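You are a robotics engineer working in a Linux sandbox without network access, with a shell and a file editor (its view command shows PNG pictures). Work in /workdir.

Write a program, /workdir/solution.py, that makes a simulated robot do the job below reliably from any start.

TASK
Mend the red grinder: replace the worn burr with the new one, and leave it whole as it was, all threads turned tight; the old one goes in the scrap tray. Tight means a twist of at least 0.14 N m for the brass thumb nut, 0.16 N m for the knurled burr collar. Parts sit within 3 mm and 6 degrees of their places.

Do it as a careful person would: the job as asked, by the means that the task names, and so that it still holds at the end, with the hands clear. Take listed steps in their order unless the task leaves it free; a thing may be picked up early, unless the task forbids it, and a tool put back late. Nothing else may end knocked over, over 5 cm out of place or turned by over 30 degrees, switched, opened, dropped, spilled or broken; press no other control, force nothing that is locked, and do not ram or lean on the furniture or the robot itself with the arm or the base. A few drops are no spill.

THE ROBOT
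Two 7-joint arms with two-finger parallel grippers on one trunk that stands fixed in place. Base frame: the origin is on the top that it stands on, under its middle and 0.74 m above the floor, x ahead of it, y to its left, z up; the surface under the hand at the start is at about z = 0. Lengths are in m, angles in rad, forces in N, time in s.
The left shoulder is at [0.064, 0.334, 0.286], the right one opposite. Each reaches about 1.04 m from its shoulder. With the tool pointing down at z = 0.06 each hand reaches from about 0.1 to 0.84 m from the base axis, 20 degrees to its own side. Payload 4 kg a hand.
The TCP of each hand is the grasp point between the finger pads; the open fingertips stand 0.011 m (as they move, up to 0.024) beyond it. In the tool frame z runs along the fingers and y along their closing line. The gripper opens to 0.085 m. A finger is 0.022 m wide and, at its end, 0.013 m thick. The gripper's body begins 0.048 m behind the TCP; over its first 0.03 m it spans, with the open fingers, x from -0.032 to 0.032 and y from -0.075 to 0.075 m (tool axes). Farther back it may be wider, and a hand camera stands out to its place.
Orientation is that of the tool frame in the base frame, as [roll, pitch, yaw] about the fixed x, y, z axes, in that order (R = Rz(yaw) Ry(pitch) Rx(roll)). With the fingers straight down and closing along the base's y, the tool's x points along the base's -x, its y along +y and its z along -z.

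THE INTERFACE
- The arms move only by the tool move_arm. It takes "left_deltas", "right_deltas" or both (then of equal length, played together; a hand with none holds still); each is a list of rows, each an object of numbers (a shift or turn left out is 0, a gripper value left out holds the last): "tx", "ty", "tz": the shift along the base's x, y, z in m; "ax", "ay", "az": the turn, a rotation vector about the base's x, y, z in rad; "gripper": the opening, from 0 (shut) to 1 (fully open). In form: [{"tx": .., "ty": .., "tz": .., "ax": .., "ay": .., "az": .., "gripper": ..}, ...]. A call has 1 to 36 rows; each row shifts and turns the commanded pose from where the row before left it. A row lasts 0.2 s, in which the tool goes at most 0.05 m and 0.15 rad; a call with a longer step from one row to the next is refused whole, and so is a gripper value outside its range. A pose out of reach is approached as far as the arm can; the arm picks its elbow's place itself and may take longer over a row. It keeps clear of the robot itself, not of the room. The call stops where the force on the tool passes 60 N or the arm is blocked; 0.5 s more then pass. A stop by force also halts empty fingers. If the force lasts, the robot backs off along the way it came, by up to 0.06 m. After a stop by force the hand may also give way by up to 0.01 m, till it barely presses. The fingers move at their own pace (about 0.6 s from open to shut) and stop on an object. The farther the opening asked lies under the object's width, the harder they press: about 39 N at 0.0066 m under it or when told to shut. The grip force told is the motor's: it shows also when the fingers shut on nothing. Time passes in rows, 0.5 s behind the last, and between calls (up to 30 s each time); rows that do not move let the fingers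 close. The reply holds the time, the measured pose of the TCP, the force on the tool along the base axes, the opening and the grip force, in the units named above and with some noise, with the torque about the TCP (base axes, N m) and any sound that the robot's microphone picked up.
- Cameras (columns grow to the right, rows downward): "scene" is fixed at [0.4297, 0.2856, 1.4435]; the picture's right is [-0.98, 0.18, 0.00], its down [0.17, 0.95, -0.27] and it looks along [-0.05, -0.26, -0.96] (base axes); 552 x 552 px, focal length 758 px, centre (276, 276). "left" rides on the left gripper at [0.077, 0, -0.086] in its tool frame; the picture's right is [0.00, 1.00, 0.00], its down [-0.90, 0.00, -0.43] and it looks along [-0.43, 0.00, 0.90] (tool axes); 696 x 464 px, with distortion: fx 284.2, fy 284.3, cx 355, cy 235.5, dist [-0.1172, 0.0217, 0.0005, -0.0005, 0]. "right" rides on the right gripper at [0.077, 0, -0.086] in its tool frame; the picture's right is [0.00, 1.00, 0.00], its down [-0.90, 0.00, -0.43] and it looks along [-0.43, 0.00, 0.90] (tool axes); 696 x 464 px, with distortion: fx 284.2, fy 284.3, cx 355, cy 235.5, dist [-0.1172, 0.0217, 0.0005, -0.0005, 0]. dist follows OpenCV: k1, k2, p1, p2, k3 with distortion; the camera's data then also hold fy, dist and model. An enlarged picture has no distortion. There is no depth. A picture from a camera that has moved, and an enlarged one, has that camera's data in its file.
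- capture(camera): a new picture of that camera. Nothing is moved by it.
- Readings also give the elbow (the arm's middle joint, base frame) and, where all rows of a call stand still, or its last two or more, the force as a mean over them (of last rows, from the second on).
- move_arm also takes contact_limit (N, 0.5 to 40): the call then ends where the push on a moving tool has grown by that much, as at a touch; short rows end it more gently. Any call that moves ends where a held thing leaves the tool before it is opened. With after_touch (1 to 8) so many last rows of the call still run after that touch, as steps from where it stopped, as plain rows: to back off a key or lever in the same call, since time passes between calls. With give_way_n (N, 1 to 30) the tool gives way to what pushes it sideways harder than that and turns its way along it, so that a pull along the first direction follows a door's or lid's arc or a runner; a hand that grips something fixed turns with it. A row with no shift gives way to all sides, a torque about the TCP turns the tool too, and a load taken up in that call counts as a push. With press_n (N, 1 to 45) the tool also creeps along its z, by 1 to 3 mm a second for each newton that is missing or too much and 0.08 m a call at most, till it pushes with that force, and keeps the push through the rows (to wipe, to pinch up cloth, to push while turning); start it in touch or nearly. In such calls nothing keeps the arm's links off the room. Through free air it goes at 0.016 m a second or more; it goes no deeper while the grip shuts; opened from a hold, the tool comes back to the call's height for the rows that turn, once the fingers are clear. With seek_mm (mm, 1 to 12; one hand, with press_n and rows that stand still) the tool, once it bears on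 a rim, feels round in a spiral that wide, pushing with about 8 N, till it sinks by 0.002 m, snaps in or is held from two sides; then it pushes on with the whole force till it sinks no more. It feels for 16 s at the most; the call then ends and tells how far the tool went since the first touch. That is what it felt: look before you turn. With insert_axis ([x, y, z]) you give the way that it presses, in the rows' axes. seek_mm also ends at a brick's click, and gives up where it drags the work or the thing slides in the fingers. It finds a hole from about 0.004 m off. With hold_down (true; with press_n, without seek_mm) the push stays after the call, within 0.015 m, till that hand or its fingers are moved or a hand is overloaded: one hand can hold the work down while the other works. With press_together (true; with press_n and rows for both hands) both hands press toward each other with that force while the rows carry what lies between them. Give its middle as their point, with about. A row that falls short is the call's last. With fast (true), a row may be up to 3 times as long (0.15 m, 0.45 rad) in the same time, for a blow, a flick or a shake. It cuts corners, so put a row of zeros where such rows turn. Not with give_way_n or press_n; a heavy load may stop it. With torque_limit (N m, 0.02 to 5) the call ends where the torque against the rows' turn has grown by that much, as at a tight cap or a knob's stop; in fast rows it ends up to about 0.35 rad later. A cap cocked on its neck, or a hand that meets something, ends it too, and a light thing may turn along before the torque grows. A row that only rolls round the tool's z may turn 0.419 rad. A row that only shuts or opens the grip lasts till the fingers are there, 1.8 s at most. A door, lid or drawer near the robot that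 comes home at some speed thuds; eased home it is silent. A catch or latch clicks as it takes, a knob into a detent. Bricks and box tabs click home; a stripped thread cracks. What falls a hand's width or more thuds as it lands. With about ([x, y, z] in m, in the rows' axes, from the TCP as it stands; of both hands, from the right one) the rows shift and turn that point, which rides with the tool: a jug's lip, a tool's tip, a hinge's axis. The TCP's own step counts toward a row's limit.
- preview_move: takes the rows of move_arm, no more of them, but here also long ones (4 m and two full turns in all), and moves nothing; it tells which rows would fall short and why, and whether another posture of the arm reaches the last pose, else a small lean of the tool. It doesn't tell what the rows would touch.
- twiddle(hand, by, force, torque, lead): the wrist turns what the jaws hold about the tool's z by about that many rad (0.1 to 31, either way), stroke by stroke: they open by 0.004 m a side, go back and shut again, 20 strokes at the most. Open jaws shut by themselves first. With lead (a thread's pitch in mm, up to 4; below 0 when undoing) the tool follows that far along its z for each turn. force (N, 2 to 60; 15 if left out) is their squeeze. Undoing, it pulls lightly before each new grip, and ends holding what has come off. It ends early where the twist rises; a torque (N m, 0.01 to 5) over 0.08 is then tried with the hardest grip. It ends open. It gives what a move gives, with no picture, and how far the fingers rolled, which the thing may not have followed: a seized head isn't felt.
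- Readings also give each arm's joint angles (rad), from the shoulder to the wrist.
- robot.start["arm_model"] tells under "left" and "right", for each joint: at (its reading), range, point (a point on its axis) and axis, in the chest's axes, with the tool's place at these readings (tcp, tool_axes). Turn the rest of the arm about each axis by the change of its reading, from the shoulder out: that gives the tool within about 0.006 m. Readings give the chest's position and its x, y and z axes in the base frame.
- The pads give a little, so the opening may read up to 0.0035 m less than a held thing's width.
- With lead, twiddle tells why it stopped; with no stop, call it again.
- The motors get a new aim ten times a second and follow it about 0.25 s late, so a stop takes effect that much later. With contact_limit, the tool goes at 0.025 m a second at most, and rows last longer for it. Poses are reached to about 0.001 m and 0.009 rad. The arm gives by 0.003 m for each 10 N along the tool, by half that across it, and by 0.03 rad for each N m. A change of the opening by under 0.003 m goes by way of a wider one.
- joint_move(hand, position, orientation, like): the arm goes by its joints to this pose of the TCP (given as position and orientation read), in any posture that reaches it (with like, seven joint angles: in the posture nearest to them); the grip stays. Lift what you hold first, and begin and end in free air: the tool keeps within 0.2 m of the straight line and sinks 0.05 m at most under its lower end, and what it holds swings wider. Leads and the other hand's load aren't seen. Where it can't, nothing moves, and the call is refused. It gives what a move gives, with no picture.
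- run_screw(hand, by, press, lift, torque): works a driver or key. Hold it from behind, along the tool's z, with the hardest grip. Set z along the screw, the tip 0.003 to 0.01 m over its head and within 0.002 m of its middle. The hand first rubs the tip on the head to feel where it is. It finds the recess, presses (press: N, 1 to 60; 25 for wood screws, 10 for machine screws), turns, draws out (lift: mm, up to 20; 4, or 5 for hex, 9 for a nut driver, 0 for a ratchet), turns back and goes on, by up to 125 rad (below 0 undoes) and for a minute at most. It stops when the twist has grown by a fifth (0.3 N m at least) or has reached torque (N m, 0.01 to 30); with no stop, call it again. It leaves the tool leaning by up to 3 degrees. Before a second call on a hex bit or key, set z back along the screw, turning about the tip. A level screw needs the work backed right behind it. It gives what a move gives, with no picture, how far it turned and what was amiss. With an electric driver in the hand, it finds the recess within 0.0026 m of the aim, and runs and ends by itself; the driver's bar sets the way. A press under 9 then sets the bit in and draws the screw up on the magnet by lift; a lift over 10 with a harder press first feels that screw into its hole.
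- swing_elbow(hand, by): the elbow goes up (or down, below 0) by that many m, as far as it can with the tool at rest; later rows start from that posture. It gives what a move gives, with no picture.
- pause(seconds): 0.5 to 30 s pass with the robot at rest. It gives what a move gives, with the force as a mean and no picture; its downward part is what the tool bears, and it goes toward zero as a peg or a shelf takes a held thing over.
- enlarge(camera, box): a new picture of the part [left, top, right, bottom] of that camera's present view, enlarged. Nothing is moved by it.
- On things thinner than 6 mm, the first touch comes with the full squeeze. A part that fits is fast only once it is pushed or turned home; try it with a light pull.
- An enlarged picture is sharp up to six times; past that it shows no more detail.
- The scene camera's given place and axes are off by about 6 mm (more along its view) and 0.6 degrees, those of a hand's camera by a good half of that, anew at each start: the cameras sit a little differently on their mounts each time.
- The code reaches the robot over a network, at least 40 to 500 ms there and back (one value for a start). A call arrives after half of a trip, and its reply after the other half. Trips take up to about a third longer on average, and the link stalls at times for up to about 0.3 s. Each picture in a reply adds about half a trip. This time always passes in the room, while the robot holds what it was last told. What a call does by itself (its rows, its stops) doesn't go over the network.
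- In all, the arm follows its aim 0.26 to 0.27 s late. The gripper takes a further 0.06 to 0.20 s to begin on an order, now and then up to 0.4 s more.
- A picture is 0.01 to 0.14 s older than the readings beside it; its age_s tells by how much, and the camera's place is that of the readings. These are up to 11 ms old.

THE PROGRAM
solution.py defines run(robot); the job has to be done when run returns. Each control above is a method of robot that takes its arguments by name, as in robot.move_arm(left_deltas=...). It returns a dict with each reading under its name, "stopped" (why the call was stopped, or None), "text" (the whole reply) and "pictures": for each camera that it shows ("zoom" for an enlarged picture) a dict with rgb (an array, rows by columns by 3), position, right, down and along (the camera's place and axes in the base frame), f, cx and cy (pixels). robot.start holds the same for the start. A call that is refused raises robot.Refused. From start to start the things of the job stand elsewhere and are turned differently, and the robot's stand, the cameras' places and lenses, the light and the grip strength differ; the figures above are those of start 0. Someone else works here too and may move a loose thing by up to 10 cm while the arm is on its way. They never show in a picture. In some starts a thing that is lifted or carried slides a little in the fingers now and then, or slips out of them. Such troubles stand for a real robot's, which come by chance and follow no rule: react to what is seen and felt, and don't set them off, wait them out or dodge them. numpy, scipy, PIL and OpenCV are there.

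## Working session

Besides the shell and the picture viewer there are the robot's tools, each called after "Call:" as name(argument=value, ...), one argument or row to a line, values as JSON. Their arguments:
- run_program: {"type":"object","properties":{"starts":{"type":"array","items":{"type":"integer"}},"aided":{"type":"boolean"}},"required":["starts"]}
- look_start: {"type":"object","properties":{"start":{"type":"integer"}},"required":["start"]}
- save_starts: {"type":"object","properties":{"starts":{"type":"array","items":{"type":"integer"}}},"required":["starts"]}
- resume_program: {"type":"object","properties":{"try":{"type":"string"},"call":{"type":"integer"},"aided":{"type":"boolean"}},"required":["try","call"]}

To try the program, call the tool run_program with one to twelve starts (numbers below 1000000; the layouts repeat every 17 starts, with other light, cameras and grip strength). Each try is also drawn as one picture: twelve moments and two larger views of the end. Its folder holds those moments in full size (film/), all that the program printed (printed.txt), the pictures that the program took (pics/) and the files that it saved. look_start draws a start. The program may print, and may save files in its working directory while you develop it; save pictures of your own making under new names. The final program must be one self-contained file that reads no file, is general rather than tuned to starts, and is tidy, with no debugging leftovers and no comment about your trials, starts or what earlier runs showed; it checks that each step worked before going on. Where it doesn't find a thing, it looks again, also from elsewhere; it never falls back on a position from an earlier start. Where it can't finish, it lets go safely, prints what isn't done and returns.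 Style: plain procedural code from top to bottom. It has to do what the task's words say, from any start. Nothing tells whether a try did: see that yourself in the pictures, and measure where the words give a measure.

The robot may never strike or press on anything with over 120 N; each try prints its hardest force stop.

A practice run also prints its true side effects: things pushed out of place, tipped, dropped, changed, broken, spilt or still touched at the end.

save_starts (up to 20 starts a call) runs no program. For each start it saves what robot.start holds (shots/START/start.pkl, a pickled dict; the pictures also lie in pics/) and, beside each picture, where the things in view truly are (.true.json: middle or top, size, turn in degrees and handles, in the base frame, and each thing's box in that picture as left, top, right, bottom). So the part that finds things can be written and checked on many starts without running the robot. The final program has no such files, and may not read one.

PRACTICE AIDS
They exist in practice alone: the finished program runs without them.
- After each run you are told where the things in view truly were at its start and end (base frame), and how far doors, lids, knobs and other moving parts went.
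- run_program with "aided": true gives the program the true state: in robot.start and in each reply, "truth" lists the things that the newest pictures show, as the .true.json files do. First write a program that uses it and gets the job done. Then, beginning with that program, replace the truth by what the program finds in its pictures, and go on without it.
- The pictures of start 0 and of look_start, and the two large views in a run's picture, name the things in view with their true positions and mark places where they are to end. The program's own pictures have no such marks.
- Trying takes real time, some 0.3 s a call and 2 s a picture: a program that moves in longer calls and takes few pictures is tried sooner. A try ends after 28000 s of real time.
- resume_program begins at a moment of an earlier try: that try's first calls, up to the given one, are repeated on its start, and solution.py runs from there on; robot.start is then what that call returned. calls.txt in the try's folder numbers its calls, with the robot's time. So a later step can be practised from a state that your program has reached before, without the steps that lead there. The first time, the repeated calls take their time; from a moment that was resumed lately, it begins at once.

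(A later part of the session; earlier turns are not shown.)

View /workdir/v/a.png

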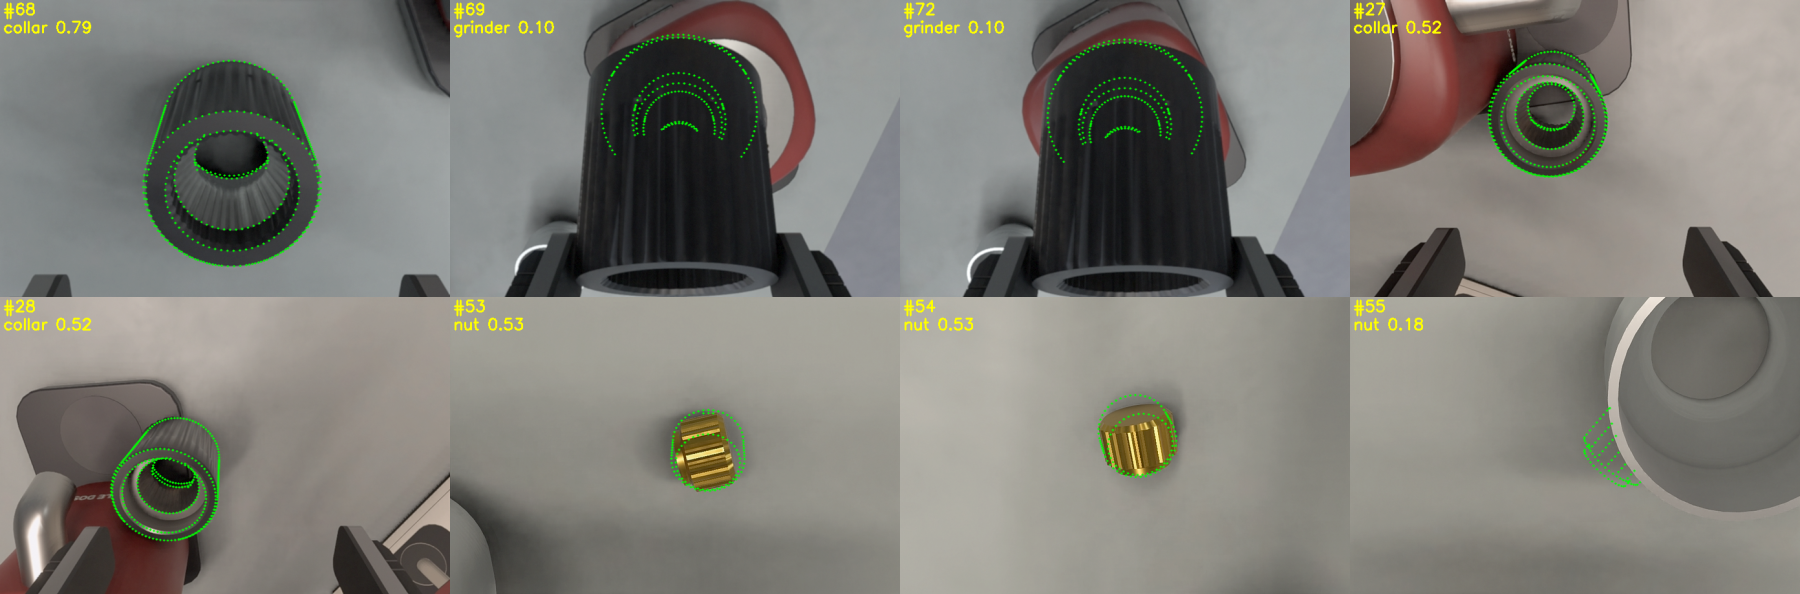

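```bash
cd /workdir && wc -l main.py && sed -n 1,480p main.py
```

```text
1408 main.py
"""Replace the worn burr of the red grinder.

The right hand does the work and its camera does the looking. Every part is a solid of
revolution, found by laying its outline over the edges of a picture.

A body is (name, foot, axis): a part, the middle of its underside, and the way to its top.
A pose is (x, y, z, yaw, lean) of the hand; lean turns it about the closing line, camera up.
"""
from itertools import chain

import cv2
import numpy as np
from scipy.spatial.transform import Rotation


class Slipped(Exception):
    """The held part has left the fingers."""


class Stuck(Exception):
    """The job can't go on."""


def describe(profile, rims, ribs=(0, 0), lying=(), waist=(0, 0), seat=0, entry=0, pitch=0, turns=0):
    """A part, from its measures in mm.

    profile: (radius, height) corners of half its section; rims: which corners are sharp;
    ribs, waist: the heights between which it is knurled, and between which it is gripped;
    lying: (tilt in degrees, height of the middle) of the ways it rests on its side;
    seat, entry: the height of its foot when fitted, and where it first meets the grinder;
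    pitch, turns: its thread.
    """
    inside = np.zeros((800, 280), np.uint8)
    cv2.fillPoly(inside, [np.round(np.array(profile) * 4).astype(np.int32)], 1)
    profile = np.array(profile) / 1000
    return dict(profile=profile, rims=rims, inside=cv2.erode(inside, np.ones((5, 5), np.uint8)) > 0,
                radius=profile[:, 0].max(), height=profile[:, 1].max(), lying=lying,
                ribs=np.array(ribs) / 1000, waist=np.array(waist) / 1000, seat=seat / 1000, entry=entry / 1000,
                lead=pitch / 1000 / (2 * np.pi), thread=turns * 2 * np.pi)


BURR = describe([(5.6, 0), (17, 0), (17, 6.5), (10, 24), (4.3, 24), (4.3, 1.3)], [0, 1, 3, 4],
                lying=[(115, 14)], waist=(3, 4), seat=152, entry=186)
PARTS = {
    'grinder': describe([(0, 130), (39.8, 130), (39.8, 140), (23, 140), (23, 149), (20.9, 152), (4, 152),
                         (4, 174), (3, 174), (3, 185), (2.4, 186), (0, 186)], [2, 3, 5, 10]),
    'worn burr': BURR,
    'new burr': BURR,
    'nut': describe([(4.3, 0), (7.9, 0), (7.9, 2), (10.3, 2.9), (10.3, 13.5), (9, 15), (0, 15), (0, 12), (3, 12),
                     (3, 1.3)], [0, 1, 2, 5], ribs=(4, 13), lying=[(90, 10.4), (52, 10)], waist=(7, 9), seat=176,
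                    entry=186, pitch=1, turns=6),
    'collar': describe([(23.5, 0), (29, 0), (30, 1.5), (30, 64.5), (29, 66), (22.5, 66), (22.5, 55), (20.3, 55),
                        (14.1, 35.5), (18.5, 14), (23.5, 14)], [0, 1, 4, 5, 7, 9], ribs=(44, 64), lying=[(90, 30)],
                       waist=(21, 45), seat=140, entry=153, pitch=1.5, turns=2),
    'funnel': describe([(16.9, 0), (19, 0), (20.6, 4), (20.6, 11), (25, 11), (30, 27), (30, 56), (27.7, 56),
                        (27.7, 28), (16.5, 9)], [0, 1, 4, 6, 7], lying=[(90, 30), (73, 29)], waist=(36, 38),
                       seat=195, entry=206),
}
GRINDER_TOP, GRINDER_BASE = 0.140, 0.014
BASE_SIZE, BASE_AHEAD = np.array([0.187, 0.120]), 0.032
TRAY_SIZE, TRAY_RIM, TRAY_FLOOR = np.array([0.130, 0.100]), 0.028, 0.004
TIGHT, TIGHT_ENOUGH = 0.30, 0.22  # N m: the twist aimed at, and the least if the fingers slide first

TRIES = 16
UP = np.array([0.0, 0.0, 1.0])
FULL_OPENING = 0.085
HIGH = 0.33  # the hand passes over everything at this height
LOOKOUT = 0.42
ELBOW_LOW = 0.45
YAW_LOW, YAW_EASY, YAW_HIGH = -4.65, -2.4, -0.55  # the wrist's range, for the hand pointing down
YAWS = np.linspace(-4.2, -0.6, 13)
LEANS = np.radians([-38, -20, 0, 24, 48])
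HOME = np.array([0.38, -0.2, 0.45, -np.pi / 2, 0])
HOME_POSTURE = [0.4, 0.2, 0, 1.4, 0, 1.6, 1.1]
LEFT_LOOKOUT = np.array([0.3, 0.08, 0.45, -np.pi / 2, 0])
LEFT_REST = np.array([0.27, 0.45, 0.45])
CELL = 0.0025
CELLS = np.dstack(np.meshgrid(np.arange(-0.15, 0.9, CELL), np.arange(-0.8, 0.55, CELL), [0.0], indexing='ij'))

# How far a fit may stray from its guess: shifts along, then turns about x, y, z.
STANDING = np.array([0.003, 0.003, 0.0005, 0.003, 0.003, 0.01])
RESTING = np.array([0.003, 0.003, 0.0005, 0.03, 0.03, 0.3])
PROPPED = np.array([0.005, 0.005, 0.006, 0.3, 0.3, 0.3])
SLIDING = np.array([0.0007, 0.0007, 0.004, 0.04, 0.04, 0.01])
MOUNTING = np.array([0.004, 0.004, 0.006, 0.006, 0.006, 0.006])
# The share of an outline that lies on edges: if there may be something, if it is found, if it is plain.
FAINT, FOUND, PLAIN = 0.25, 0.5, 0.62

arm = {}     # the robot, its last reply, the pose it is aimed at and what it holds
camera = {}  # the hand camera's lens and its place on the hand
world = {}   # the bodies, the tray, the grinder's heading, the table's map and the grips that failed


# ---------------------------------------------------------------- geometry

def unit(vector):
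    return vector / np.maximum(np.linalg.norm(vector, axis=-1, keepdims=True), 1e-9)


def level(angle):
    """The level direction at this angle from x."""
    return np.array([np.cos(angle), np.sin(angle), 0])


def apart(a, b):
    """Distance seen from above."""
    return np.linalg.norm(a[..., :2] - b[..., :2], axis=-1)


def grid(reach, step, heights=(0,)):
    """Shifts that fill a disc, at each of the heights."""
    line = np.arange(-round(reach / step), round(reach / step) + 1) * step
    return np.array([(x, y, z) for x in line for y in line if np.hypot(x, y) < reach * 1.02 for z in heights])


def within(points, centre, angle, size):
    """Which points lie over a rectangle."""
    sides = np.column_stack([level(angle), level(angle + np.pi / 2)])
    return (np.abs((points - centre) @ sides) < size / 2).all(-1)


def middle(body):
    name, foot, axis = body
    return foot + axis * PARTS[name]['height'] / 2


def tilt(body):
    return np.arccos(np.clip(body[2][2], -1, 1))


def span(body, direction=UP):
    """Where a body begins and ends along a direction."""
    name, foot, axis = body
    radii, heights = PARTS[name]['profile'].T
    centres, bulge = (foot + heights[:, None] * axis) @ direction, radii * np.linalg.norm(np.cross(axis, direction))
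    return (centres - bulge).min(), (centres + bulge).max()


def girth(body):
    """The radius of a body seen from above."""
    part = PARTS[body[0]]
    return np.hypot(part['radius'], part['height'] / 2 * np.sin(tilt(body)))


def slanted(angle, heading):
    """The direction at this angle from upright."""
    return np.sin(angle) * level(heading) + np.cos(angle) * UP


def rest_poses(name, point):
    """The ways in which a part can rest on a level surface at this point."""
    part = PARTS[name]
    poses = [(UP, part['height'] / 2), (-UP, part['height'] / 2)]
    poses += [(slanted(np.radians(degrees), heading), height / 1000) for degrees, height in part['lying']
              for heading in np.arange(0, 2 * np.pi, 0.0027 / part['radius'])]
    return [[(name, point + height * UP - axis * part['height'] / 2, axis)] for axis, height in poses]


def propped_poses(name, point):
    """A part turned every way, with its lowest point at the height of this one."""
    axes = [slanted(np.arccos(1 - i / 110), 2.4 * i) for i in range(220)]
    bodies = [(name, -axis * PARTS[name]['height'] / 2, axis) for axis in axes]
    return [[(name, point + body[1] - span(body)[0] * UP, body[2])] for body in bodies]


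def attitude(poses):
    return Rotation.from_euler('yz', np.stack([poses[..., 4] + np.pi, poses[..., 3]], -1))


def raised(pose, by):
    return pose + [0, 0, by, 0, 0]


def fingertip(opening):
    """How far the fingertips stand beyond the TCP."""
    return np.interp(opening, [0.021, 0.034, 0.047, 0.061, 0.085], [0.0243, 0.0232, 0.0217, 0.0187, 0.0107])


# ---------------------------------------------------------------- pictures

def project(picture, points):
    seen = (points - picture['eye']) @ picture['axes']
    plane = seen[..., :2] / np.maximum(seen[..., 2:], 1e-3)
    if 'dist' in picture:
        square = np.minimum((plane ** 2).sum(-1, keepdims=True), 9)
        plane = plane * (1 + picture['dist'][0] * square + picture['dist'][1] * square ** 2)
    return plane * picture['f'] + [picture['cx'], picture['cy']]


def pixel_size(picture, points):
    return (points - picture['eye']) @ picture['axes'][:, 2] / picture['f']


def sample(image, pixels):
    pixels = pixels.astype(np.float32)
    return cv2.remap(image, pixels[..., 0], pixels[..., 1], cv2.INTER_LINEAR)


def given_axes(picture):
    return np.column_stack([picture['right'], picture['down'], picture['along']])


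def placed(picture, mount):
    """The picture with the places of the hand and of the camera, which sits off by mount."""
    axes = given_axes(picture)
    position, tool = picture['position'] - camera['bias'], axes @ camera['axes'].T
    return dict(picture, eye=position + axes @ mount[:3], axes=axes @ Rotation.from_rotvec(mount[3:]).as_matrix(),
                tcp=position - tool @ camera['offset'], tool=tool)


def develop(picture):
    """Add the slopes of the picture and the directions of its edges, as doubled angles."""
    image = cv2.GaussianBlur(picture['rgb'].astype(np.float32), (0, 0), 1.3)
    gx, gy = cv2.Sobel(image, -1, 1, 0, scale=0.125), cv2.Sobel(image, -1, 0, 1, scale=0.125)
    grain = max(2.2 * np.median(np.hypot(gx, gy).max(2)), 0.35)
    edges = cv2.Canny((gx * 100).astype(np.int16), (gy * 100).astype(np.int16), 100 * grain, 160 * grain,
                      L2gradient=True) > 0
    ways = unit(np.dstack([(gx * gx - gy * gy).sum(2), (2 * gx * gy).sum(2)])) * edges[..., None]
    return dict(placed(picture, camera['mount']), gx=gx, gy=gy, grain=grain, ways=ways.astype(np.float32),
                opening=arm['reply']['right_opening'])


def capture():
    return develop(arm['robot'].capture(camera='right')['pictures']['right'])


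def zoom(point, radius):
    """An enlarged picture of the ball about this point."""
    view = dict(camera['lens'], eye=arm['at'] + arm['tool'].apply(camera['offset']),
                axes=arm['tool'].as_matrix() @ camera['axes'])
    size = np.array(view['rgb'].shape[1::-1])
    half = np.clip(1.1 * radius / pixel_size(view, point), size[1] / 12, size[1] / 2)
    centre = np.clip(project(view, point), half, size - half)
    box = [int(corner) for corner in (*(centre - half), *(centre + half))]
    return develop(arm['robot'].enlarge(camera='right', box=box)['pictures']['zoom'])


def in_view(picture, points):
    """Which points are in the picture and not behind the gripper."""
    pixels = project(picture, points)
    seen = ((pixels > 2) & (pixels < np.array(picture['rgb'].shape[1::-1]) - 3)).all(-1)
    eye = (picture['eye'] - picture['tcp']) @ picture['tool']
    rays = (points - picture['eye']) @ picture['tool']
    for plane in (0.013, 0, -0.013):
        part = (eye[0] - plane) / np.maximum(-rays[..., 0], 1e-6)
        out = np.abs(eye[1] + part * rays[..., 1]) - picture['opening'] / 2
        depth = eye[2] + part * rays[..., 2]
        finger = ((depth < fingertip(picture['opening']) + 0.002) & (out > -0.001)
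                  & (out < 0.016 + np.maximum(0, 0.005 - depth)))
        seen &= ~((part < 1) & (finger | (depth < -0.028)))
    return seen


# ---------------------------------------------------------------- fitting outlines to edges

def hidden(points, eye, bodies):
    """Which points have one of the bodies between them and the eye."""
    rays = points[:, None] + unit(eye - points)[:, None] * np.arange(0.001, 0.13, 0.0012)[:, None]
    blocked = np.zeros(len(points), bool)
    for name, foot, axis in bodies:
        height = (rays - foot) @ axis
        radius = np.sqrt(np.abs(((rays - foot) ** 2).sum(-1) - height ** 2))
        row, column = np.clip(height * 4000 + 0.5, 0, 799), np.clip(radius * 4000 + 0.5, 0, 279)
        blocked |= (PARTS[name]['inside'][row.astype(int), column.astype(int)] & (height > 0)).any(1)
    return blocked


def outline(picture, bodies, others=()):
    """Points and tangents along the rims, contours and ribs of the bodies, as far as they show."""
    points, tangents = [], []
    for name, foot, axis in bodies:
        part = PARTS[name]
        step = 0.001 + part['radius'] / 25
        eye_height = (picture['eye'] - foot) @ axis
        toward = picture['eye'] - foot - eye_height * axis
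        eye_radius, toward = np.linalg.norm(toward), unit(toward)
        across = np.cross(axis, toward)
        faces = np.roll(part['profile'], -1, 0) - part['profile']
        for i, (radius, height) in enumerate(part['profile']):
            angles = np.linspace(0, 2 * np.pi, int(2 * np.pi * radius / step), endpoint=False)
            below, above = [rise * (eye_radius * np.cos(angles) - radius) > flare * (eye_height - height)
                            for flare, rise in (faces[i - 1], faces[i])]
            convex = faces[i - 1, 0] * faces[i, 1] > faces[i - 1, 1] * faces[i, 0]
            angles = angles[below | above if i in part['rims'] else (below ^ above) & convex][:, None]
            points.append(foot + height * axis + radius * (np.cos(angles) * toward + np.sin(angles) * across))
            tangents.append(np.cos(angles) * across - np.sin(angles) * toward)
            flare, rise = faces[i]
            grazing = (radius + flare / rise * (eye_height - height)) / eye_radius if rise > step else 1
            for side in (-1, 1) if abs(grazing) < 1 else ():
                out = grazing * toward + side * np.sqrt(1 - grazing ** 2) * across
                line, count = rise * axis + flare * out, int(rise / step)
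                points.append(foot + height * axis + radius * out + np.outer((np.arange(count) + 0.5) / count, line))
                tangents.append(np.tile(unit(line), (count, 1)))
        for angle in (-0.7, -0.35, 0, 0.35, 0.7) if eye_radius > abs(eye_height) else ():
            heights = np.arange(*part['ribs'], step)[:, None]
            points.append(foot + heights * axis + part['radius'] * (np.cos(angle) * toward + np.sin(angle) * across))
            tangents.append(np.tile(axis, (len(heights), 1)))
    points, tangents = np.vstack(points), np.vstack(tangents)
    seen = in_view(picture, points) & ~hidden(points, picture['eye'], [*bodies, *others])
    return points[seen], tangents[seen]


def normals(picture, points, tangents):
    return unit(project(picture, points + 1e-4 * tangents) - project(picture, points))[:, ::-1] * [1, -1]


def spread(picture, point, tolerance):
    """The directions of the edges, widened by a tolerance in metres at this point."""
    width = max(1.0, tolerance / pixel_size(picture, point))
    field = cv2.GaussianBlur(picture['ways'], (0, 0), width) * (2.5 * width)
    return (field / np.maximum(np.linalg.norm(field, axis=2, keepdims=True), 1)).astype(np.float32)


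def agreement(pictures, fields, bodies, others, shifts):
    """For each shift, the share of the outline that runs along edges; and the outline's length."""
    total, count = np.zeros(len(shifts)), 0
    for picture, field in zip(pictures, fields):
        points, tangents = outline(picture, bodies, others)
        if len(points) >= 20:
            thin = 1 + int(len(points) * np.sqrt(len(shifts)) / 4000)
            x, y = normals(picture, points[::thin], tangents[::thin]).T
            edges = sample(field, project(picture, points[::thin] + shifts[:, None]))
            total += len(points) * (edges * np.column_stack([x * x - y * y, 2 * x * y])).sum(2).mean(1)
            count += len(points)
    return total / max(count, 1), count


def unexplained(picture, bodies):
    """The picture without the edges that these bodies account for."""
    kept = np.ones(picture['rgb'].shape[:2], np.uint8)
    for point in outline(picture, bodies)[0] if bodies else ():
        cv2.circle(kept, np.round(project(picture, point)).astype(int).tolist(),
                   int(1 + 0.001 / pixel_size(picture, point)), 0, -1)
    return dict(picture, ways=picture['ways'] * kept[..., None])


def trace(picture, points, tangents, reach):
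    """The outline's points that have an edge within reach, with that edge's pixel and normal."""
    pixels, normal = project(picture, points), normals(picture, points, tangents)
    reach = max(2.5, reach / pixel_size(picture, points[0]))
    steps = np.linspace(-reach, reach, 41)
    lines = pixels[:, None] + normal[:, None] * steps[:, None]
    gx, gy = sample(picture['gx'], lines), sample(picture['gy'], lines)
    x, y = normal.T[..., None, None]
    across, along = np.linalg.norm(gx * x + gy * y, axis=2), np.linalg.norm(gy * x - gx * y, axis=2)
    peaks = (across >= np.roll(across, 1, 1)) & (across >= np.roll(across, -1, 1))
    peaks &= (across > 1.5 * picture['grain']) & (across > 2 * along) & (np.abs(steps) < reach)
    merit = peaks * np.sqrt(across) * np.exp(-1.5 * (steps / reach) ** 2)
    found = merit.max(1) > 0
    return points[found], (pixels + normal * steps[merit.argmax(1)][:, None])[found], normal[found]


def misses(picture, points, pixels, normal):
    """How far, in metres, the points lie from their edges."""
    return ((project(picture, points) - pixels) * normal).sum(1) * pixel_size(picture, points)


def adjust(misses_of, unknowns, slack, rounds=6):
    """Robust least squares, with each unknown expected within its slack of zero."""
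    for _ in range(rounds):
        miss = misses_of(unknowns)
        slope = np.column_stack([(misses_of(unknowns + 1e-5 * one) - miss) / 1e-5 for one in np.eye(len(slack))])
        weight = 1 / (1 + (miss / 0.0003) ** 2) / 0.0008 ** 2
        unknowns = unknowns - np.linalg.solve(slope.T @ (weight[:, None] * slope) + np.diag(slack ** -2),
                                              slope.T @ (weight * miss) + unknowns / slack ** 2)
    return unknowns


def refine(pictures, bodies, others, slack, reach):
    """Shift and turn the bodies, as one, until their outline lies on the edges."""
    pivot, motion, moved = middle(bodies[0]), np.zeros(6), bodies

    def carried(arms, by):
        return Rotation.from_rotvec(by[3:]).apply(arms) + pivot + by[:3]

    def misses_of(by):
        return np.concatenate([misses(picture, carried(arms, by), *edges) for picture, arms, edges in views])

    for reach in np.linspace(reach, 0.0006, 3 + int(reach / 0.0006)):
        views = []
        for picture in pictures:
            points, tangents = outline(picture, moved, others)
            points, *edges = trace(picture, points, tangents, reach) if len(points) >= 20 else [[]]
            if len(points) >= 10:
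                views.append((picture, Rotation.from_rotvec(-motion[3:]).apply(points - pivot - motion[:3]), edges))
        if not views:
            break
        motion = adjust(misses_of, motion, slack)
        moved = [(name, carried(foot - pivot, motion), Rotation.from_rotvec(motion[3:]).apply(axis))
                 for name, foot, axis in bodies]
    return moved


def locate(pictures, guesses, others, slack, reach, heights=(0,)):
    """Fit each guess (a list of bodies) within reach of its place; give the best and its score."""
    step = np.clip(reach / 10, 0.001, 0.003)
    shifts, point = grid(reach, step, heights), middle(guesses[0][0])
    fields, rough = [spread(picture, point, 0.55 * step) for picture in pictures], []
    for bodies in guesses:
        scores, length = agreement(pictures, fields, bodies, others if reach < 0.015 else (), shifts)
        shifted = [(name, foot + shifts[scores.argmax()], axis) for name, foot, axis in bodies]
        rough.append(((scores.max() - 0.2) * np.sqrt(length), shifted))
    fields, fine = [spread(picture, point, 0.0004) for picture in pictures], []
    for _, bodies in sorted(rough, key=lambda entry: -entry[0])[:8]:
        bodies = refine(pictures, bodies, others, slack, max(step, 0.0012))
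        (score,), length = agreement(pictures, fields, bodies, others, np.zeros((1, 3)))
        fine.append(((score - 0.2) * np.sqrt(length), bodies, score))
    return max(fine, key=lambda entry: entry[0])[1:]


# ---------------------------------------------------------------- colours and the table from above

def tints(rgb):
    """Brightness, redness and yellowness on a log scale, so that light only adds to them."""
    red, green, blue = np.moveaxis(np.log(rgb + 3.0), -1, 0)
    return np.stack([(red + green + blue) / 3, red - green, green - blue], -1).astype(np.float32)


def overhead(picture, height):
    """The tints at this height over each cell, measured from the table's, and which cells show."""
    points = CELLS + height * UP
    seen = in_view(picture, points)
    tint = sample(tints(cv2.GaussianBlur(picture['rgb'].astype(np.float32), (0, 0), 1)), project(picture, points))
    table = seen & world['table']
    table_tint = np.median(tint[table if table.any() else seen], 0)
    world.setdefault('tint', table_tint)
    return tint - table_tint, seen


def right_colour(picture, body):
    """Tell brass, rust and the grey metals apart, allowing for glints and reflections."""
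    points = outline(picture, [body])[0]
    if not len(points):
        return False
    inner = project(picture, (points + points.mean(0)) / 2)[None]
    _, red, yellow = np.percentile(tints(sample(picture['rgb'], inner)[0]) - world['tint'], (25, 75), axis=0).T
    return yellow[1] > 0.5 if body[0] == 'nut' else red[1] > 0.4 if body[0] == 'worn burr' else red[0] < 0.35


def disc(radius):
    size = 2 * int(radius / CELL) + 1
    return cv2.getStructuringElement(cv2.MORPH_ELLIPSE, (size, size))


def morph(mask, operation, radius):
    return cv2.morphologyEx(mask.astype(np.uint8), operation, disc(radius)) > 0


def patches(mask, least_area):
    """The connected parts of a mask, largest first."""
    _, labels, stats, _ = cv2.connectedComponentsWithStats(mask.astype(np.uint8))
    areas = stats[:, cv2.CC_STAT_AREA] * CELL ** 2
    return [labels == i for i in np.argsort(-areas) if i and areas[i] > least_area]


def texture(tint):
    """For each cell the strength of an edge there, its direction, and whether it is bare table."""
    gx, gy = [cv2.Sobel(tint[..., 0], -1, *order, scale=0.125) for order in ((1, 0), (0, 1))]
    strength = np.clip((np.hypot(gx, gy) - 0.012) / 0.03, 0, 1)
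    bare = (np.abs(cv2.blur(tint[..., 2] - tint[..., 1], (3, 3))) < 0.04) & (strength < 0.5) & (tint[..., 0] > -0.7)
    return strength, strength[..., None] * unit(np.dstack([gx * gx - gy * gy, 2 * gx * gy])), bare


def bare_table(picture):
    tint, seen = overhead(picture, 0)
    bare = morph(seen & texture(tint)[2], cv2.MORPH_OPEN, 0.012)
    return np.any([np.zeros_like(bare), *patches(bare, 0.03)], axis=0)


def peaks(merit, blur, spacing, least):
    """The points of the table where a map of merit peaks, the highest first."""
    merit = merit * morph(world['table'], cv2.MORPH_DILATE, 0.03)
    merit = cv2.GaussianBlur(merit.astype(np.float32), (0, 0), blur / CELL)
    tops = (merit == cv2.dilate(merit, disc(spacing))) & (merit > least)
    return CELLS[tops][np.argsort(-merit[tops])]


def likely_places(picture, name):
    """Points of the table with something of this part's size on them, the likeliest first."""
    radius = 1.25 * PARTS[name]['radius'] + 0.004
```

```bash
cd /workdir && sed -n 480,960p main.py
```

```text
    radius = 1.25 * PARTS[name]['radius'] + 0.004
    tint, seen = overhead(picture, PARTS[name]['height'] / 2)
    strength, ways, bare = texture(tint)
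    inner = disc(radius).astype(np.float32)
    ring = disc(radius + 0.02).astype(np.float32)
    ring -= np.pad(inner, (len(ring) - len(inner)) // 2)

    def mean(image, window):
        return cv2.filter2D(image.astype(np.float32), -1, window / window.sum())

    curved = mean(strength * seen, inner) - np.linalg.norm(mean(ways * seen[..., None], inner), axis=2)
    return peaks(np.sqrt(np.maximum(curved, 0)) * mean(bare & seen, ring) ** 2 * seen, 0.15 * radius, radius, 0.08)


def new_edges(before, now, height):
    """For each cell, the edge that is new since an earlier picture, and whether both show it freely."""
    covered = np.zeros(now['rgb'].shape[:2], np.uint8)
    for body in world['bodies'].values():
        pixels = project(now, outline(now, [body])[0]).astype(np.int32)
        if len(pixels):
            cv2.fillConvexPoly(covered, cv2.convexHull(pixels), 1)
    (old, seen_before), (new, seen_now) = overhead(before, height), overhead(now, height)
    free = morph(seen_before & seen_now & (sample(covered, project(now, CELLS + height * UP)) == 0),
                 cv2.MORPH_ERODE, 0.01)
    return free * np.maximum(texture(new)[0] - cv2.dilate(texture(old)[0], disc(0.005)), 0), free


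def see_tray(picture):
    """Note the yellow tray's place, if the picture shows it whole."""
    tint, seen = overhead(picture, TRAY_RIM)
    for patch in patches(seen & (tint[..., 2] > 0.6) & (tint[..., 1] < 0.7), 0.006):
        centre, size, degrees = cv2.minAreaRect(CELLS[patch][:, :2].astype(np.float32))
        if (np.abs(np.sort(size)[::-1] - TRAY_SIZE) < 0.015).all():
            world['tray'] = (np.r_[centre, 0], np.radians(degrees + 90 * (size[1] > size[0])))
            return True
    return False


# ---------------------------------------------------------------- what stands where

def grinder_axis():
    return world['bodies']['grinder'][1]


def base_middle():
    return grinder_axis() + BASE_AHEAD * level(world['heading'])


def on_axis(body):
    return apart(body[1], grinder_axis()) < 0.006 and body[1][2] > 0.13 and tilt(body) < 0.3


def stack():
    """The grinder and the parts that are on it."""
    return [body for name, body in world['bodies'].items() if name == 'grinder' or on_axis(body)]


def stack_top():
    return max(span(body)[1] for body in stack())


def in_tray(point):
    return 'tray' in world and within(point, *world['tray'], TRAY_SIZE)


def floor_at(point):
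    """The point of the table, the tray or the grinder's base under this one."""
    on_base = within(point, base_middle(), world['heading'], BASE_SIZE)
    return np.r_[point[:2], GRINDER_BASE if on_base else TRAY_FLOOR if in_tray(point) else 0]


def obstacles(without=None):
    """Everything in the hand's way, as upright cylinders: x, y, radius, top."""
    found = [(*middle(body)[:2], girth(body), span(body)[1])
             for name, body in world['bodies'].items() if name not in ('grinder', without)]
    if 'heading' in world:
        ahead, beside = level(world['heading']), level(world['heading'] + np.pi / 2)
        spindle_top = PARTS['grinder']['height']
        pieces = [(0, 0, 0.004, spindle_top), (0, 0, 0.023, BURR['seat']), (0.07, 0, 0.015, 0.11)]
        pieces += [(a, b, 0.03, GRINDER_TOP) for a in (-0.02, 0.02) for b in (-0.022, 0.022)]
        pieces += [(a, b, 0.03, GRINDER_BASE) for a in np.linspace(-0.032, 0.096, 5) for b in (-0.03, 0.03)]
        found += [(*(grinder_axis() + a * ahead + b * beside)[:2], radius, top) for a, b, radius, top in pieces]
    if 'tray' in world:
        centre, angle = world['tray']
        long, short = TRAY_SIZE[0] / 2 * level(angle), TRAY_SIZE[1] / 2 * level(angle + np.pi / 2)
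        found += [(*(centre + side * a + along * b)[:2], 0.003, TRAY_RIM) for a, b in ((long, short), (short, long))
                  for side in (-1, 1) for along in np.linspace(-1, 1, 9)]
    return np.array(found + world['clutter']).reshape(-1, 4)


def hand_shape(poses, openings):
    """The hand and what it holds at each pose, as upright cylinders: x, y, radius, bottom."""
    rigid = [(0, 0, -0.09, 0.045), (0.083, 0, -0.098, 0.022), (0.05, 0, -0.1, 0.02), (-0.04, 0, -0.105, 0.025)]
    rigid += [(0, 0, z, 0.05) for z in (-0.16, -0.22, -0.28, -0.33)]
    shapes = []
    for pose, tool, opening in zip(poses, attitude(poses).as_matrix(), np.broadcast_to(openings, len(poses))):
        pad, tip = opening / 2, fingertip(opening)
        half = [(0.005, pad + 0.006, tip - 0.007, 0.007), (-0.005, pad + 0.006, tip - 0.007, 0.007),
                (0, pad + 0.009, tip - 0.026, 0.011), (0, pad + 0.016, -0.025, 0.02), (0, 0.052, -0.06, 0.025),
                (0.06, 0.03, -0.145, 0.028)]
        balls = np.vstack([rigid, half, np.multiply(half, [1, -1, 1, 1])])
        centres = pose[:3] + balls[:, :3] @ tool.T
        shapes.append(np.column_stack([centres[:, :2], balls[:, 3], centres[:, 2] - balls[:, 3]]))
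        if arm['held']:
            body = held_body(pose[:3], tool)
            shapes[-1] = np.vstack([shapes[-1], (*middle(body)[:2], girth(body), span(body)[0])])
    return np.array(shapes)


def gaps(poses, opening, without=None):
    """Sideways and upward gaps, for each pose, piece of the hand and obstacle."""
    hand, things = hand_shape(poses, opening)[:, :, None].astype(np.float32), obstacles(without).astype(np.float32)
    return apart(hand, things) - hand[..., 2] - things[:, 2], hand[..., 3] - things[:, 3]


def rise_needed(poses, opening):
    """How far each pose has to be raised for the hand to be well clear of everything."""
    sideways, upward = gaps(poses, opening)
    return np.where(sideways < 0.02, 0.015 - upward, 0).max((1, 2), initial=0)


def crowding(poses, opening, without=None):
    """For each pose, how hemmed in the hand is, and its narrowest gap."""
    room = np.maximum(*gaps(poses, opening, without)).min(2, initial=1)
    return np.linalg.norm(np.maximum(0.03 - room, 0), axis=1), room.min(1)


# ---------------------------------------------------------------- moving the arm

def note(reply):
    arm.update(reply=reply, at=np.array(reply['right_position']),
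               tool=Rotation.from_euler('xyz', reply['right_orientation']))


def aim(position, tool):
    """Record where the arm is aimed. The last joint tells which whole turn the yaw is in."""
    closing, fingers = tool.apply([[0, 1, 0], [0, 0, 1]])
    yaw = np.arctan2(-closing[0], closing[1])
    yaw += 2 * np.pi * round((arm['reply']['right_joint angles'][6] - 2.2 - yaw) / (2 * np.pi))
    arm.update(aim=np.r_[position, yaw, np.arctan2(-fingers @ level(yaw), -fingers[2])], aim_tool=tool)


def row(shift=(0, 0, 0), turn=(0, 0, 0)):
    return dict(zip(('tx', 'ty', 'tz', 'ax', 'ay', 'az'), map(float, (*shift, *turn))))


def send(rows, **options):
    """Play rows; true if they ran to their end and the hand arrived."""
    note(arm['robot'].move_arm(right_deltas=rows, **options))
    position, tool = arm['aim'][:3], arm['aim_tool']
    for one in rows:
        position = position + [one.get(key, 0) for key in ('tx', 'ty', 'tz')]
        tool = Rotation.from_rotvec([one.get(key, 0) for key in ('ax', 'ay', 'az')]) * tool
    arrived = (not arm['reply']['stopped'] and 'press_n' not in options
               and np.linalg.norm(position - arm['at']) < 0.015 and (tool * arm['tool'].inv()).magnitude() < 0.15)
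    aim(*((position, tool) if arrived else (arm['at'], arm['tool'])))
    if arm['held'] and arm['reply']['right_opening'] < PARTS[arm['held'][0]]['radius']:
        world['lost'], arm['held'] = arm['at'], None
        raise Slipped
    return arrived


def rows_through(poses, step, turn_step=0.14):
    rows, last, last_tool = [], arm['aim'], arm['aim_tool']
    for pose in poses:
        count = 1 + int(max(np.linalg.norm((pose - last)[:3]) / step, np.linalg.norm((pose - last)[3:]) / turn_step))
        for between in np.linspace(last, pose, count + 1)[1:]:
            tool = attitude(between)
            turn = (tool * last_tool.inv()).as_rotvec()
            pieces = 1 + int(np.linalg.norm(turn) / (1.05 * turn_step))
            rows += [row((between - last)[:3] / pieces, turn / pieces)] * pieces
            last, last_tool = between, tool
    return rows


def move(*poses, step=0.045, **options):
    """Go through the poses. A leaning hand draws the elbow down, so it goes in short stages."""
    rows = rows_through(poses, step)
    stage = 5 if not options and any(abs(pose[4]) > 0.1 for pose in (arm['aim'], *poses)) else 36
    for i in range(0, len(rows), stage):
        if not options and arm['reply']['right_elbow'][2] < ELBOW_LOW:
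            note(arm['robot'].swing_elbow(hand='right', by=0.2))
        if not send(rows[i:i + stage], **options):
            return False
    return True


def feel(pose, step=0.005, limit=6):
    """Go to a pose slowly; false if the hand touched something first."""
    return move(pose, step=step, contact_limit=limit)


def settle(pose, tolerance=0.0006):
    """Take out what the give in the joints leaves of the way."""
    for _ in range(4):
        error = pose[:3] - arm['at']
        if np.linalg.norm(error * [1, 1, 0.6]) < tolerance or np.linalg.norm(error) > 0.015:
            return
        send([row(0.7 * error), {}])
        arm['aim'][:3] -= 0.7 * error


def set_opening(opening):
    send([dict(gripper=float(min(opening / FULL_OPENING, 1))), {}])


def reachable(pose):
    over = np.r_[pose[:2], max(pose[2], 0.2), pose[3:]]
    rows = rows_through([np.r_[arm['aim'][:2], max(arm['aim'][2], 0.2), arm['aim'][3:]], over, pose], 0.2, 0.6)
    return 'fall short' not in arm['robot'].preview_move(right_deltas=rows)['text']


def go_home():
    """Rise, and bring the arm into a posture that leaves the wrist free to roll both ways."""
    if arm['aim'][2] < HIGH + 0.02:
        move(raised(arm['aim'], HIGH + 0.04 - arm['aim'][2]))
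    try:
        note(arm['robot'].joint_move(hand='right', position=HOME[:3].tolist(), like=HOME_POSTURE,
                                     orientation=attitude(HOME).as_euler('xyz').tolist()))
        aim(arm['at'], arm['tool'])
    except arm['robot'].Refused:
        move(HOME)


def travel(pose, without=None):
    """Go to a pose, no higher than it takes to pass over everything; false if it is out of reach."""
    for attempt in range(2):
        start, opening = arm['aim'], arm['reply']['right_opening']
        count = 2 + int(max(apart(pose, start) / 0.035, np.linalg.norm((pose - start)[3:]) / 0.135))
        path = np.linspace(start, pose, count)
        if apart(pose, start) > 0.015 or np.linalg.norm((pose - start)[3:]) > 0.15:
            rise = np.maximum(rise_needed(path, opening), 0.075 - hand_shape(path, opening)[..., 3].min(1))
            ramps = path[:, 2] + rise - 0.04 * np.abs(np.arange(count) - np.arange(count)[:, None])
            path[:, 2] = ramps.max(1)
        narrow = crowding(pose[None], opening, without)[1][0] < 0.008
        if move(*path) and feel(pose) if narrow else move(*path, pose):
            settle(pose, 0.002)
            return True
        if not attempt:
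            go_home()
    return False


def go(pose, without=None):
    if not travel(pose, without):
        raise Stuck(f'the hand could not get to {np.round(pose[:3], 2)}')


# ---------------------------------------------------------------- finding things

def viewpoints(near):
    """Poses high over the table from which all of it can be seen, the nearest first."""
    spots = CELLS[::80, ::80][world['table'][::80, ::80]]
    spots = spots[(np.abs(apart(spots, arm['shoulder']) - 0.47) < 0.25) & (np.linalg.norm(spots, axis=1) > 0.2)]
    spots = [near, near, *spots[np.argsort(apart(spots, near))]]
    return [np.r_[spot[:2], HIGH + 0.03, (-3.9, -0.9)[i % 2], 0] for i, spot in enumerate(spots)]


def near_views(point, radius):
    """Two poses within reach from which the camera sees a ball from close by and from different sides."""
    poses = np.array([np.r_[(point + aside * level(yaw))[:2], point[2] + 0.12, yaw, 0]
                      for aside in (0, 0.08) for yaw in YAWS])
    poses[:, 2] += rise_needed(poses, FULL_OPENING)
    eyes, things = poses[:, :3] + attitude(poses).apply(camera['offset']), obstacles()
    rays = np.linspace(point, eyes, 12)[2:, :, None]
    blocked = (apart(rays, things) < things[:, 2] + radius / 2) & (rays[..., 2] < things[:, 3])
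    cost = poses[:, 2] + apart(poses, point) + 0.03 * blocked.any(2).sum(0) + 0.002 * np.abs(poses[:, 3] - YAW_EASY)
    yaws = []
    for pose in poses[np.argsort(cost)]:
        if len(yaws) < 2 and all(abs(pose[3] - yaw) > 1.4 for yaw in yaws) and reachable(pose):
            yaws.append(pose[3])
            yield pose


def put_stack_at(point):
    for name, foot, axis in stack():
        world['bodies'][name] = (name, np.r_[point[:2], foot[2]], axis)


def see_axis(reach):
    """Measure the grinder's axis from where the hand is; true if it was within reach."""
    picture = zoom(grinder_axis() + (GRINDER_TOP + stack_top()) / 2 * UP, 0.05 + reach)
    held = [held_body(picture['tcp'], picture['tool'])] if arm['held'] else []
    bodies, score = locate([picture], [stack()], held, STANDING if camera['mount'].any() else MOUNTING, reach)
    if score > 0.4:
        put_stack_at(bodies[0][1])
    return score > 0.4


def find_grinder():
    """Look over the table for red things until one of them is the grinder."""
    for pose in [HOME, *viewpoints(HOME[:3])[2:]]:
        if not travel(np.r_[pose[:2], HOME[2], pose[3:]]):
            continue
        tint, seen = overhead(capture(), 0.11)
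        red = morph(seen & (tint[..., 1] > 0.45) & (tint[..., 2] < 0.4), cv2.MORPH_CLOSE, 0.04)
        for patch in patches(red, 0.001)[:3]:
            put_stack_at(CELLS[patch].mean(0))
            if see_axis(0.06):
                return
    raise Stuck('the grinder was not found')


def over_grinder(height, yaw):
    """Bring the hand over the grinder, and measure where its axis is now."""
    for _ in range(3):
        go(np.r_[grinder_axis()[:2], height, yaw, 0])
        if not see_axis(0.01):
            find_grinder()
        elif apart(arm['at'], grinder_axis()) < 0.006:
            return
    raise Stuck('the grinder does not show clearly')


def calibrate():
    """Find how the camera sits on the hand, from several views of the grinder; true if they agree."""
    views, places, readings = [], [], []
    world['lookouts'] = []
    for yaw, height, aside in ((-0.8, LOOKOUT, 0), (-0.8, 0.285, 0), (-2.35, 0.3, 0.05), (-2.35, LOOKOUT, 0),
                               (-3.9, 0.285, 0), (-3.9, LOOKOUT, 0)):
        go(np.r_[(grinder_axis() + aside * level(yaw + np.pi / 2))[:2], height, yaw, 0])
        send([{}])
        picture = zoom(grinder_axis() + 0.22 * UP, 0.065)
        places.append(np.hstack([arm['tool'].as_matrix(), np.eye(3)[:, :2]]))
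        readings.append(picture['position'] - arm['at'])
        bodies, score = locate([picture], [stack()], [], MOUNTING, 0.025, np.arange(-0.012, 0.013, 0.003))
        if score > FOUND:
            points, pixels, normal = trace(picture, *outline(picture, bodies), 0.0006)
            upright = Rotation.align_vectors(UP, bodies[0][2])[0]
            views.append((picture, upright.apply(points - bodies[0][1]), pixels, normal))
        if height == LOOKOUT:
            world['lookouts'].append((arm['aim'], capture()))
    if len(views) < 4:
        return False
    fit = np.linalg.lstsq(np.vstack(places), np.concatenate(readings), rcond=None)[0]
    camera.update(offset=fit[:3], bias=np.r_[fit[3:], 0])

    def misses_of(unknowns):
        foot = grinder_axis() + np.r_[unknowns[6:], 0]
        return np.concatenate([misses(placed(picture, unknowns[:6]), foot + points, pixels, normal)
                               for picture, points, pixels, normal in views])

    fit = adjust(misses_of, np.zeros(8), np.r_[MOUNTING, 0.01, 0.01], rounds=25)
    if np.median(np.abs(misses_of(fit))) > 0.0003:
        return False
    camera['mount'] = fit[:6]
    world['lookouts'] = [(pose, placed(picture, fit[:6])) for pose, picture in world['lookouts']]
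    put_stack_at(grinder_axis() + np.r_[fit[6:], 0])
    return True


def map_table(pictures):
    """Note the table, the grinder's heading, and as clutter all else that stands on the table."""
    table = np.any([bare_table(picture) for picture in pictures], axis=0)
    covered = cv2.distanceTransform((~table).astype(np.uint8), cv2.DIST_L2, 3).clip(0, 0.015 / CELL)
    near = apart(CELLS, grinder_axis()) < 0.15
    world['heading'] = max(np.radians(np.arange(0, 360, 3)), key=lambda heading: covered[near][
        within(CELLS[near], grinder_axis() + BASE_AHEAD * level(heading), heading, BASE_SIZE)].sum())
    hull = np.zeros(table.shape, np.uint8)
    cv2.fillConvexPoly(hull, cv2.convexHull(cv2.findNonZero(table.astype(np.uint8))), 1)
    known = within(CELLS, base_middle(), world['heading'], BASE_SIZE + 0.06)
    known |= within(CELLS, *world['tray'], TRAY_SIZE + 0.05) | (apart(CELLS, world['bodies']['new burr'][1]) < 0.045)
    world['table'] = table | known & (hull > 0)
    clutter = morph(morph(hull, cv2.MORPH_ERODE, 0.02) & ~world['table'], cv2.MORPH_OPEN, 0.005)
    fringe = CELLS[clutter & ~morph(clutter, cv2.MORPH_ERODE, 0.003)]
    world['clutter'] = [(x, y, 0.005, 0.28) for x, y in np.unique(np.round(fringe[:, :2] / 0.015), axis=0) * 0.015]


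def find_tray(near):
    for pose in viewpoints(near):
        if travel(pose) and see_tray(capture()):
            return
    raise Stuck('the scrap tray was not found')


def neighbours(point):
    return [body for body in world['bodies'].values() if apart(body[1], point) < 0.15]


def close_up(name, point, reach):
    """An enlarged picture of a part that may rest near this point, without the edges of known parts."""
    part = PARTS[name]
    picture = zoom(point + part['height'] / 2 * UP, reach + np.hypot(part['radius'], part['height'] / 2))
    return unexplained(picture, neighbours(point))


def examine(name, point, reach):
    """Go and look for a part near a point of the table; from two sides unless it plainly stands there."""
    pictures, body, score = [], None, 0
    for pose in near_views(point + PARTS[name]['radius'] * UP, PARTS[name]['radius']):
        if travel(pose):
            pictures.append(close_up(name, point, reach))
            (body,), score = locate(pictures, rest_poses(name, point), neighbours(point), RESTING, reach)
            if score < FAINT or score > PLAIN and tilt(body) < 0.07:
                break
    if len(pictures) > 1 and score < PLAIN:
        (propped,), better = locate(pictures, propped_poses(name, point), neighbours(point), PROPPED, reach,
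                                    (0, 0.006, 0.012))
        if better > max(score + 0.1, FOUND + 0.05):
            body, score = propped, better
    return body if score > FOUND and any(right_colour(picture, body) for picture in pictures) else None


def examine_axis(name):
    """Look from over the grinder; give the part if it is on the axis."""
    part = PARTS[name]
    guess = (name, grinder_axis() + part['seat'] * UP, UP)
    picture = zoom(middle(guess) + 0.015 * UP, part['radius'] + 0.025)
    (body,), score = locate([picture], [[guess]], stack(), SLIDING, 0.002, np.arange(-0.002, 0.036, 0.001))
    return body if score > FOUND and right_colour(picture, body) else None


def examine_top(name):
    """Look from two sides for a part that lies anyhow on top of the grinder."""
    point, pictures = grinder_axis() + max(GRINDER_TOP - 0.003, stack_top() - 0.05) * UP, []
    for yaw in sorted((-3.4, -1.4), key=lambda yaw: abs(yaw - arm['aim'][3])):
        go(np.r_[point[:2], stack_top() + PARTS[name]['height'] + 0.06, yaw, 0])
        pictures.append(close_up(name, point + 0.02 * UP, 0.045))
    (body,), score = locate(pictures, propped_poses(name, point), stack(), PROPPED, 0.042, np.arange(0, 0.052, 0.006))
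    return body if score > FOUND + 0.05 and any(right_colour(picture, body) for picture in pictures) else None


def changed_places(name):
    """Go back to the lookouts; give the points of the table where something new has appeared."""
    radius, edges, views = PARTS[name]['radius'], np.zeros(CELLS.shape[:2]), np.zeros(CELLS.shape[:2])
    set_opening(FULL_OPENING)
    for pose, before in world['lookouts']:
        if travel(pose):
            now = capture()
            see_tray(now)
            new, free = new_edges(before, now, 0.6 * radius)
            edges, views = edges + new, views + free
    return peaks(edges / np.maximum(views, 1), 0.7 * radius, 2 * radius, 0.1)


def glimpses(name, poses):
    """The bodies that look like this part from each of these high poses."""
    reach = 0.012 + PARTS[name]['radius']
    for pose in poses:
        for point in likely_places(capture(), name)[:4] if travel(pose) else ():
            picture = close_up(name, point, reach)
            (body,), score = locate([picture], rest_poses(name, point), neighbours(point), RESTING, reach)
            if score > FOUND and right_colour(picture, body):
                yield body


def search(name):
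    """Look for a lost part: on the grinder, where the table has changed, and then all over."""
    body = apart(world['lost'], grinder_axis()) < 0.12 and examine_top(name)
    if body:
        return body
    reach = 0.015 + PARTS[name]['radius']
    places = [(point, reach) for point in changed_places(name)[:7]]
    places += [(world['tray'][0], 0.055), (grinder_axis() + 0.085 * level(world['heading']), 0.05)]
    glimpsed = ((middle(body), 0.02) for body in glimpses(name, viewpoints(world['lost'])))
    for point, reach in chain(places, glimpsed):
        body = examine(name, floor_at(point), reach)
        if body:
            return body
    raise Stuck(f'the {name} was not found')


def find(name):
    """Look for a part where it was last, then everywhere; note and give its body."""
    last = world['bodies'].get(name)
    if last and on_axis(last):
        over_grinder(stack_top() + 0.045, np.clip(arm['aim'][3], YAW_LOW, YAW_HIGH))
    if last:
        world['lost'] = middle(world['bodies'].pop(name))
    else:
        set_opening(FULL_OPENING)
    if last and span(last)[0] < 0.1:
        body = examine(name, floor_at(world['lost']), 0.02)
    elif apart(world['lost'], grinder_axis()) < 0.12:
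        if not (last and on_axis(last)):
            go(np.r_[grinder_axis()[:2], stack_top() + PARTS[name]['height'] + 0.06, arm['aim'][3], 0])
        body = examine_axis(name)
    else:
        body = None
    world['bodies'][name] = body or search(name)
    return world['bodies'][name]
```

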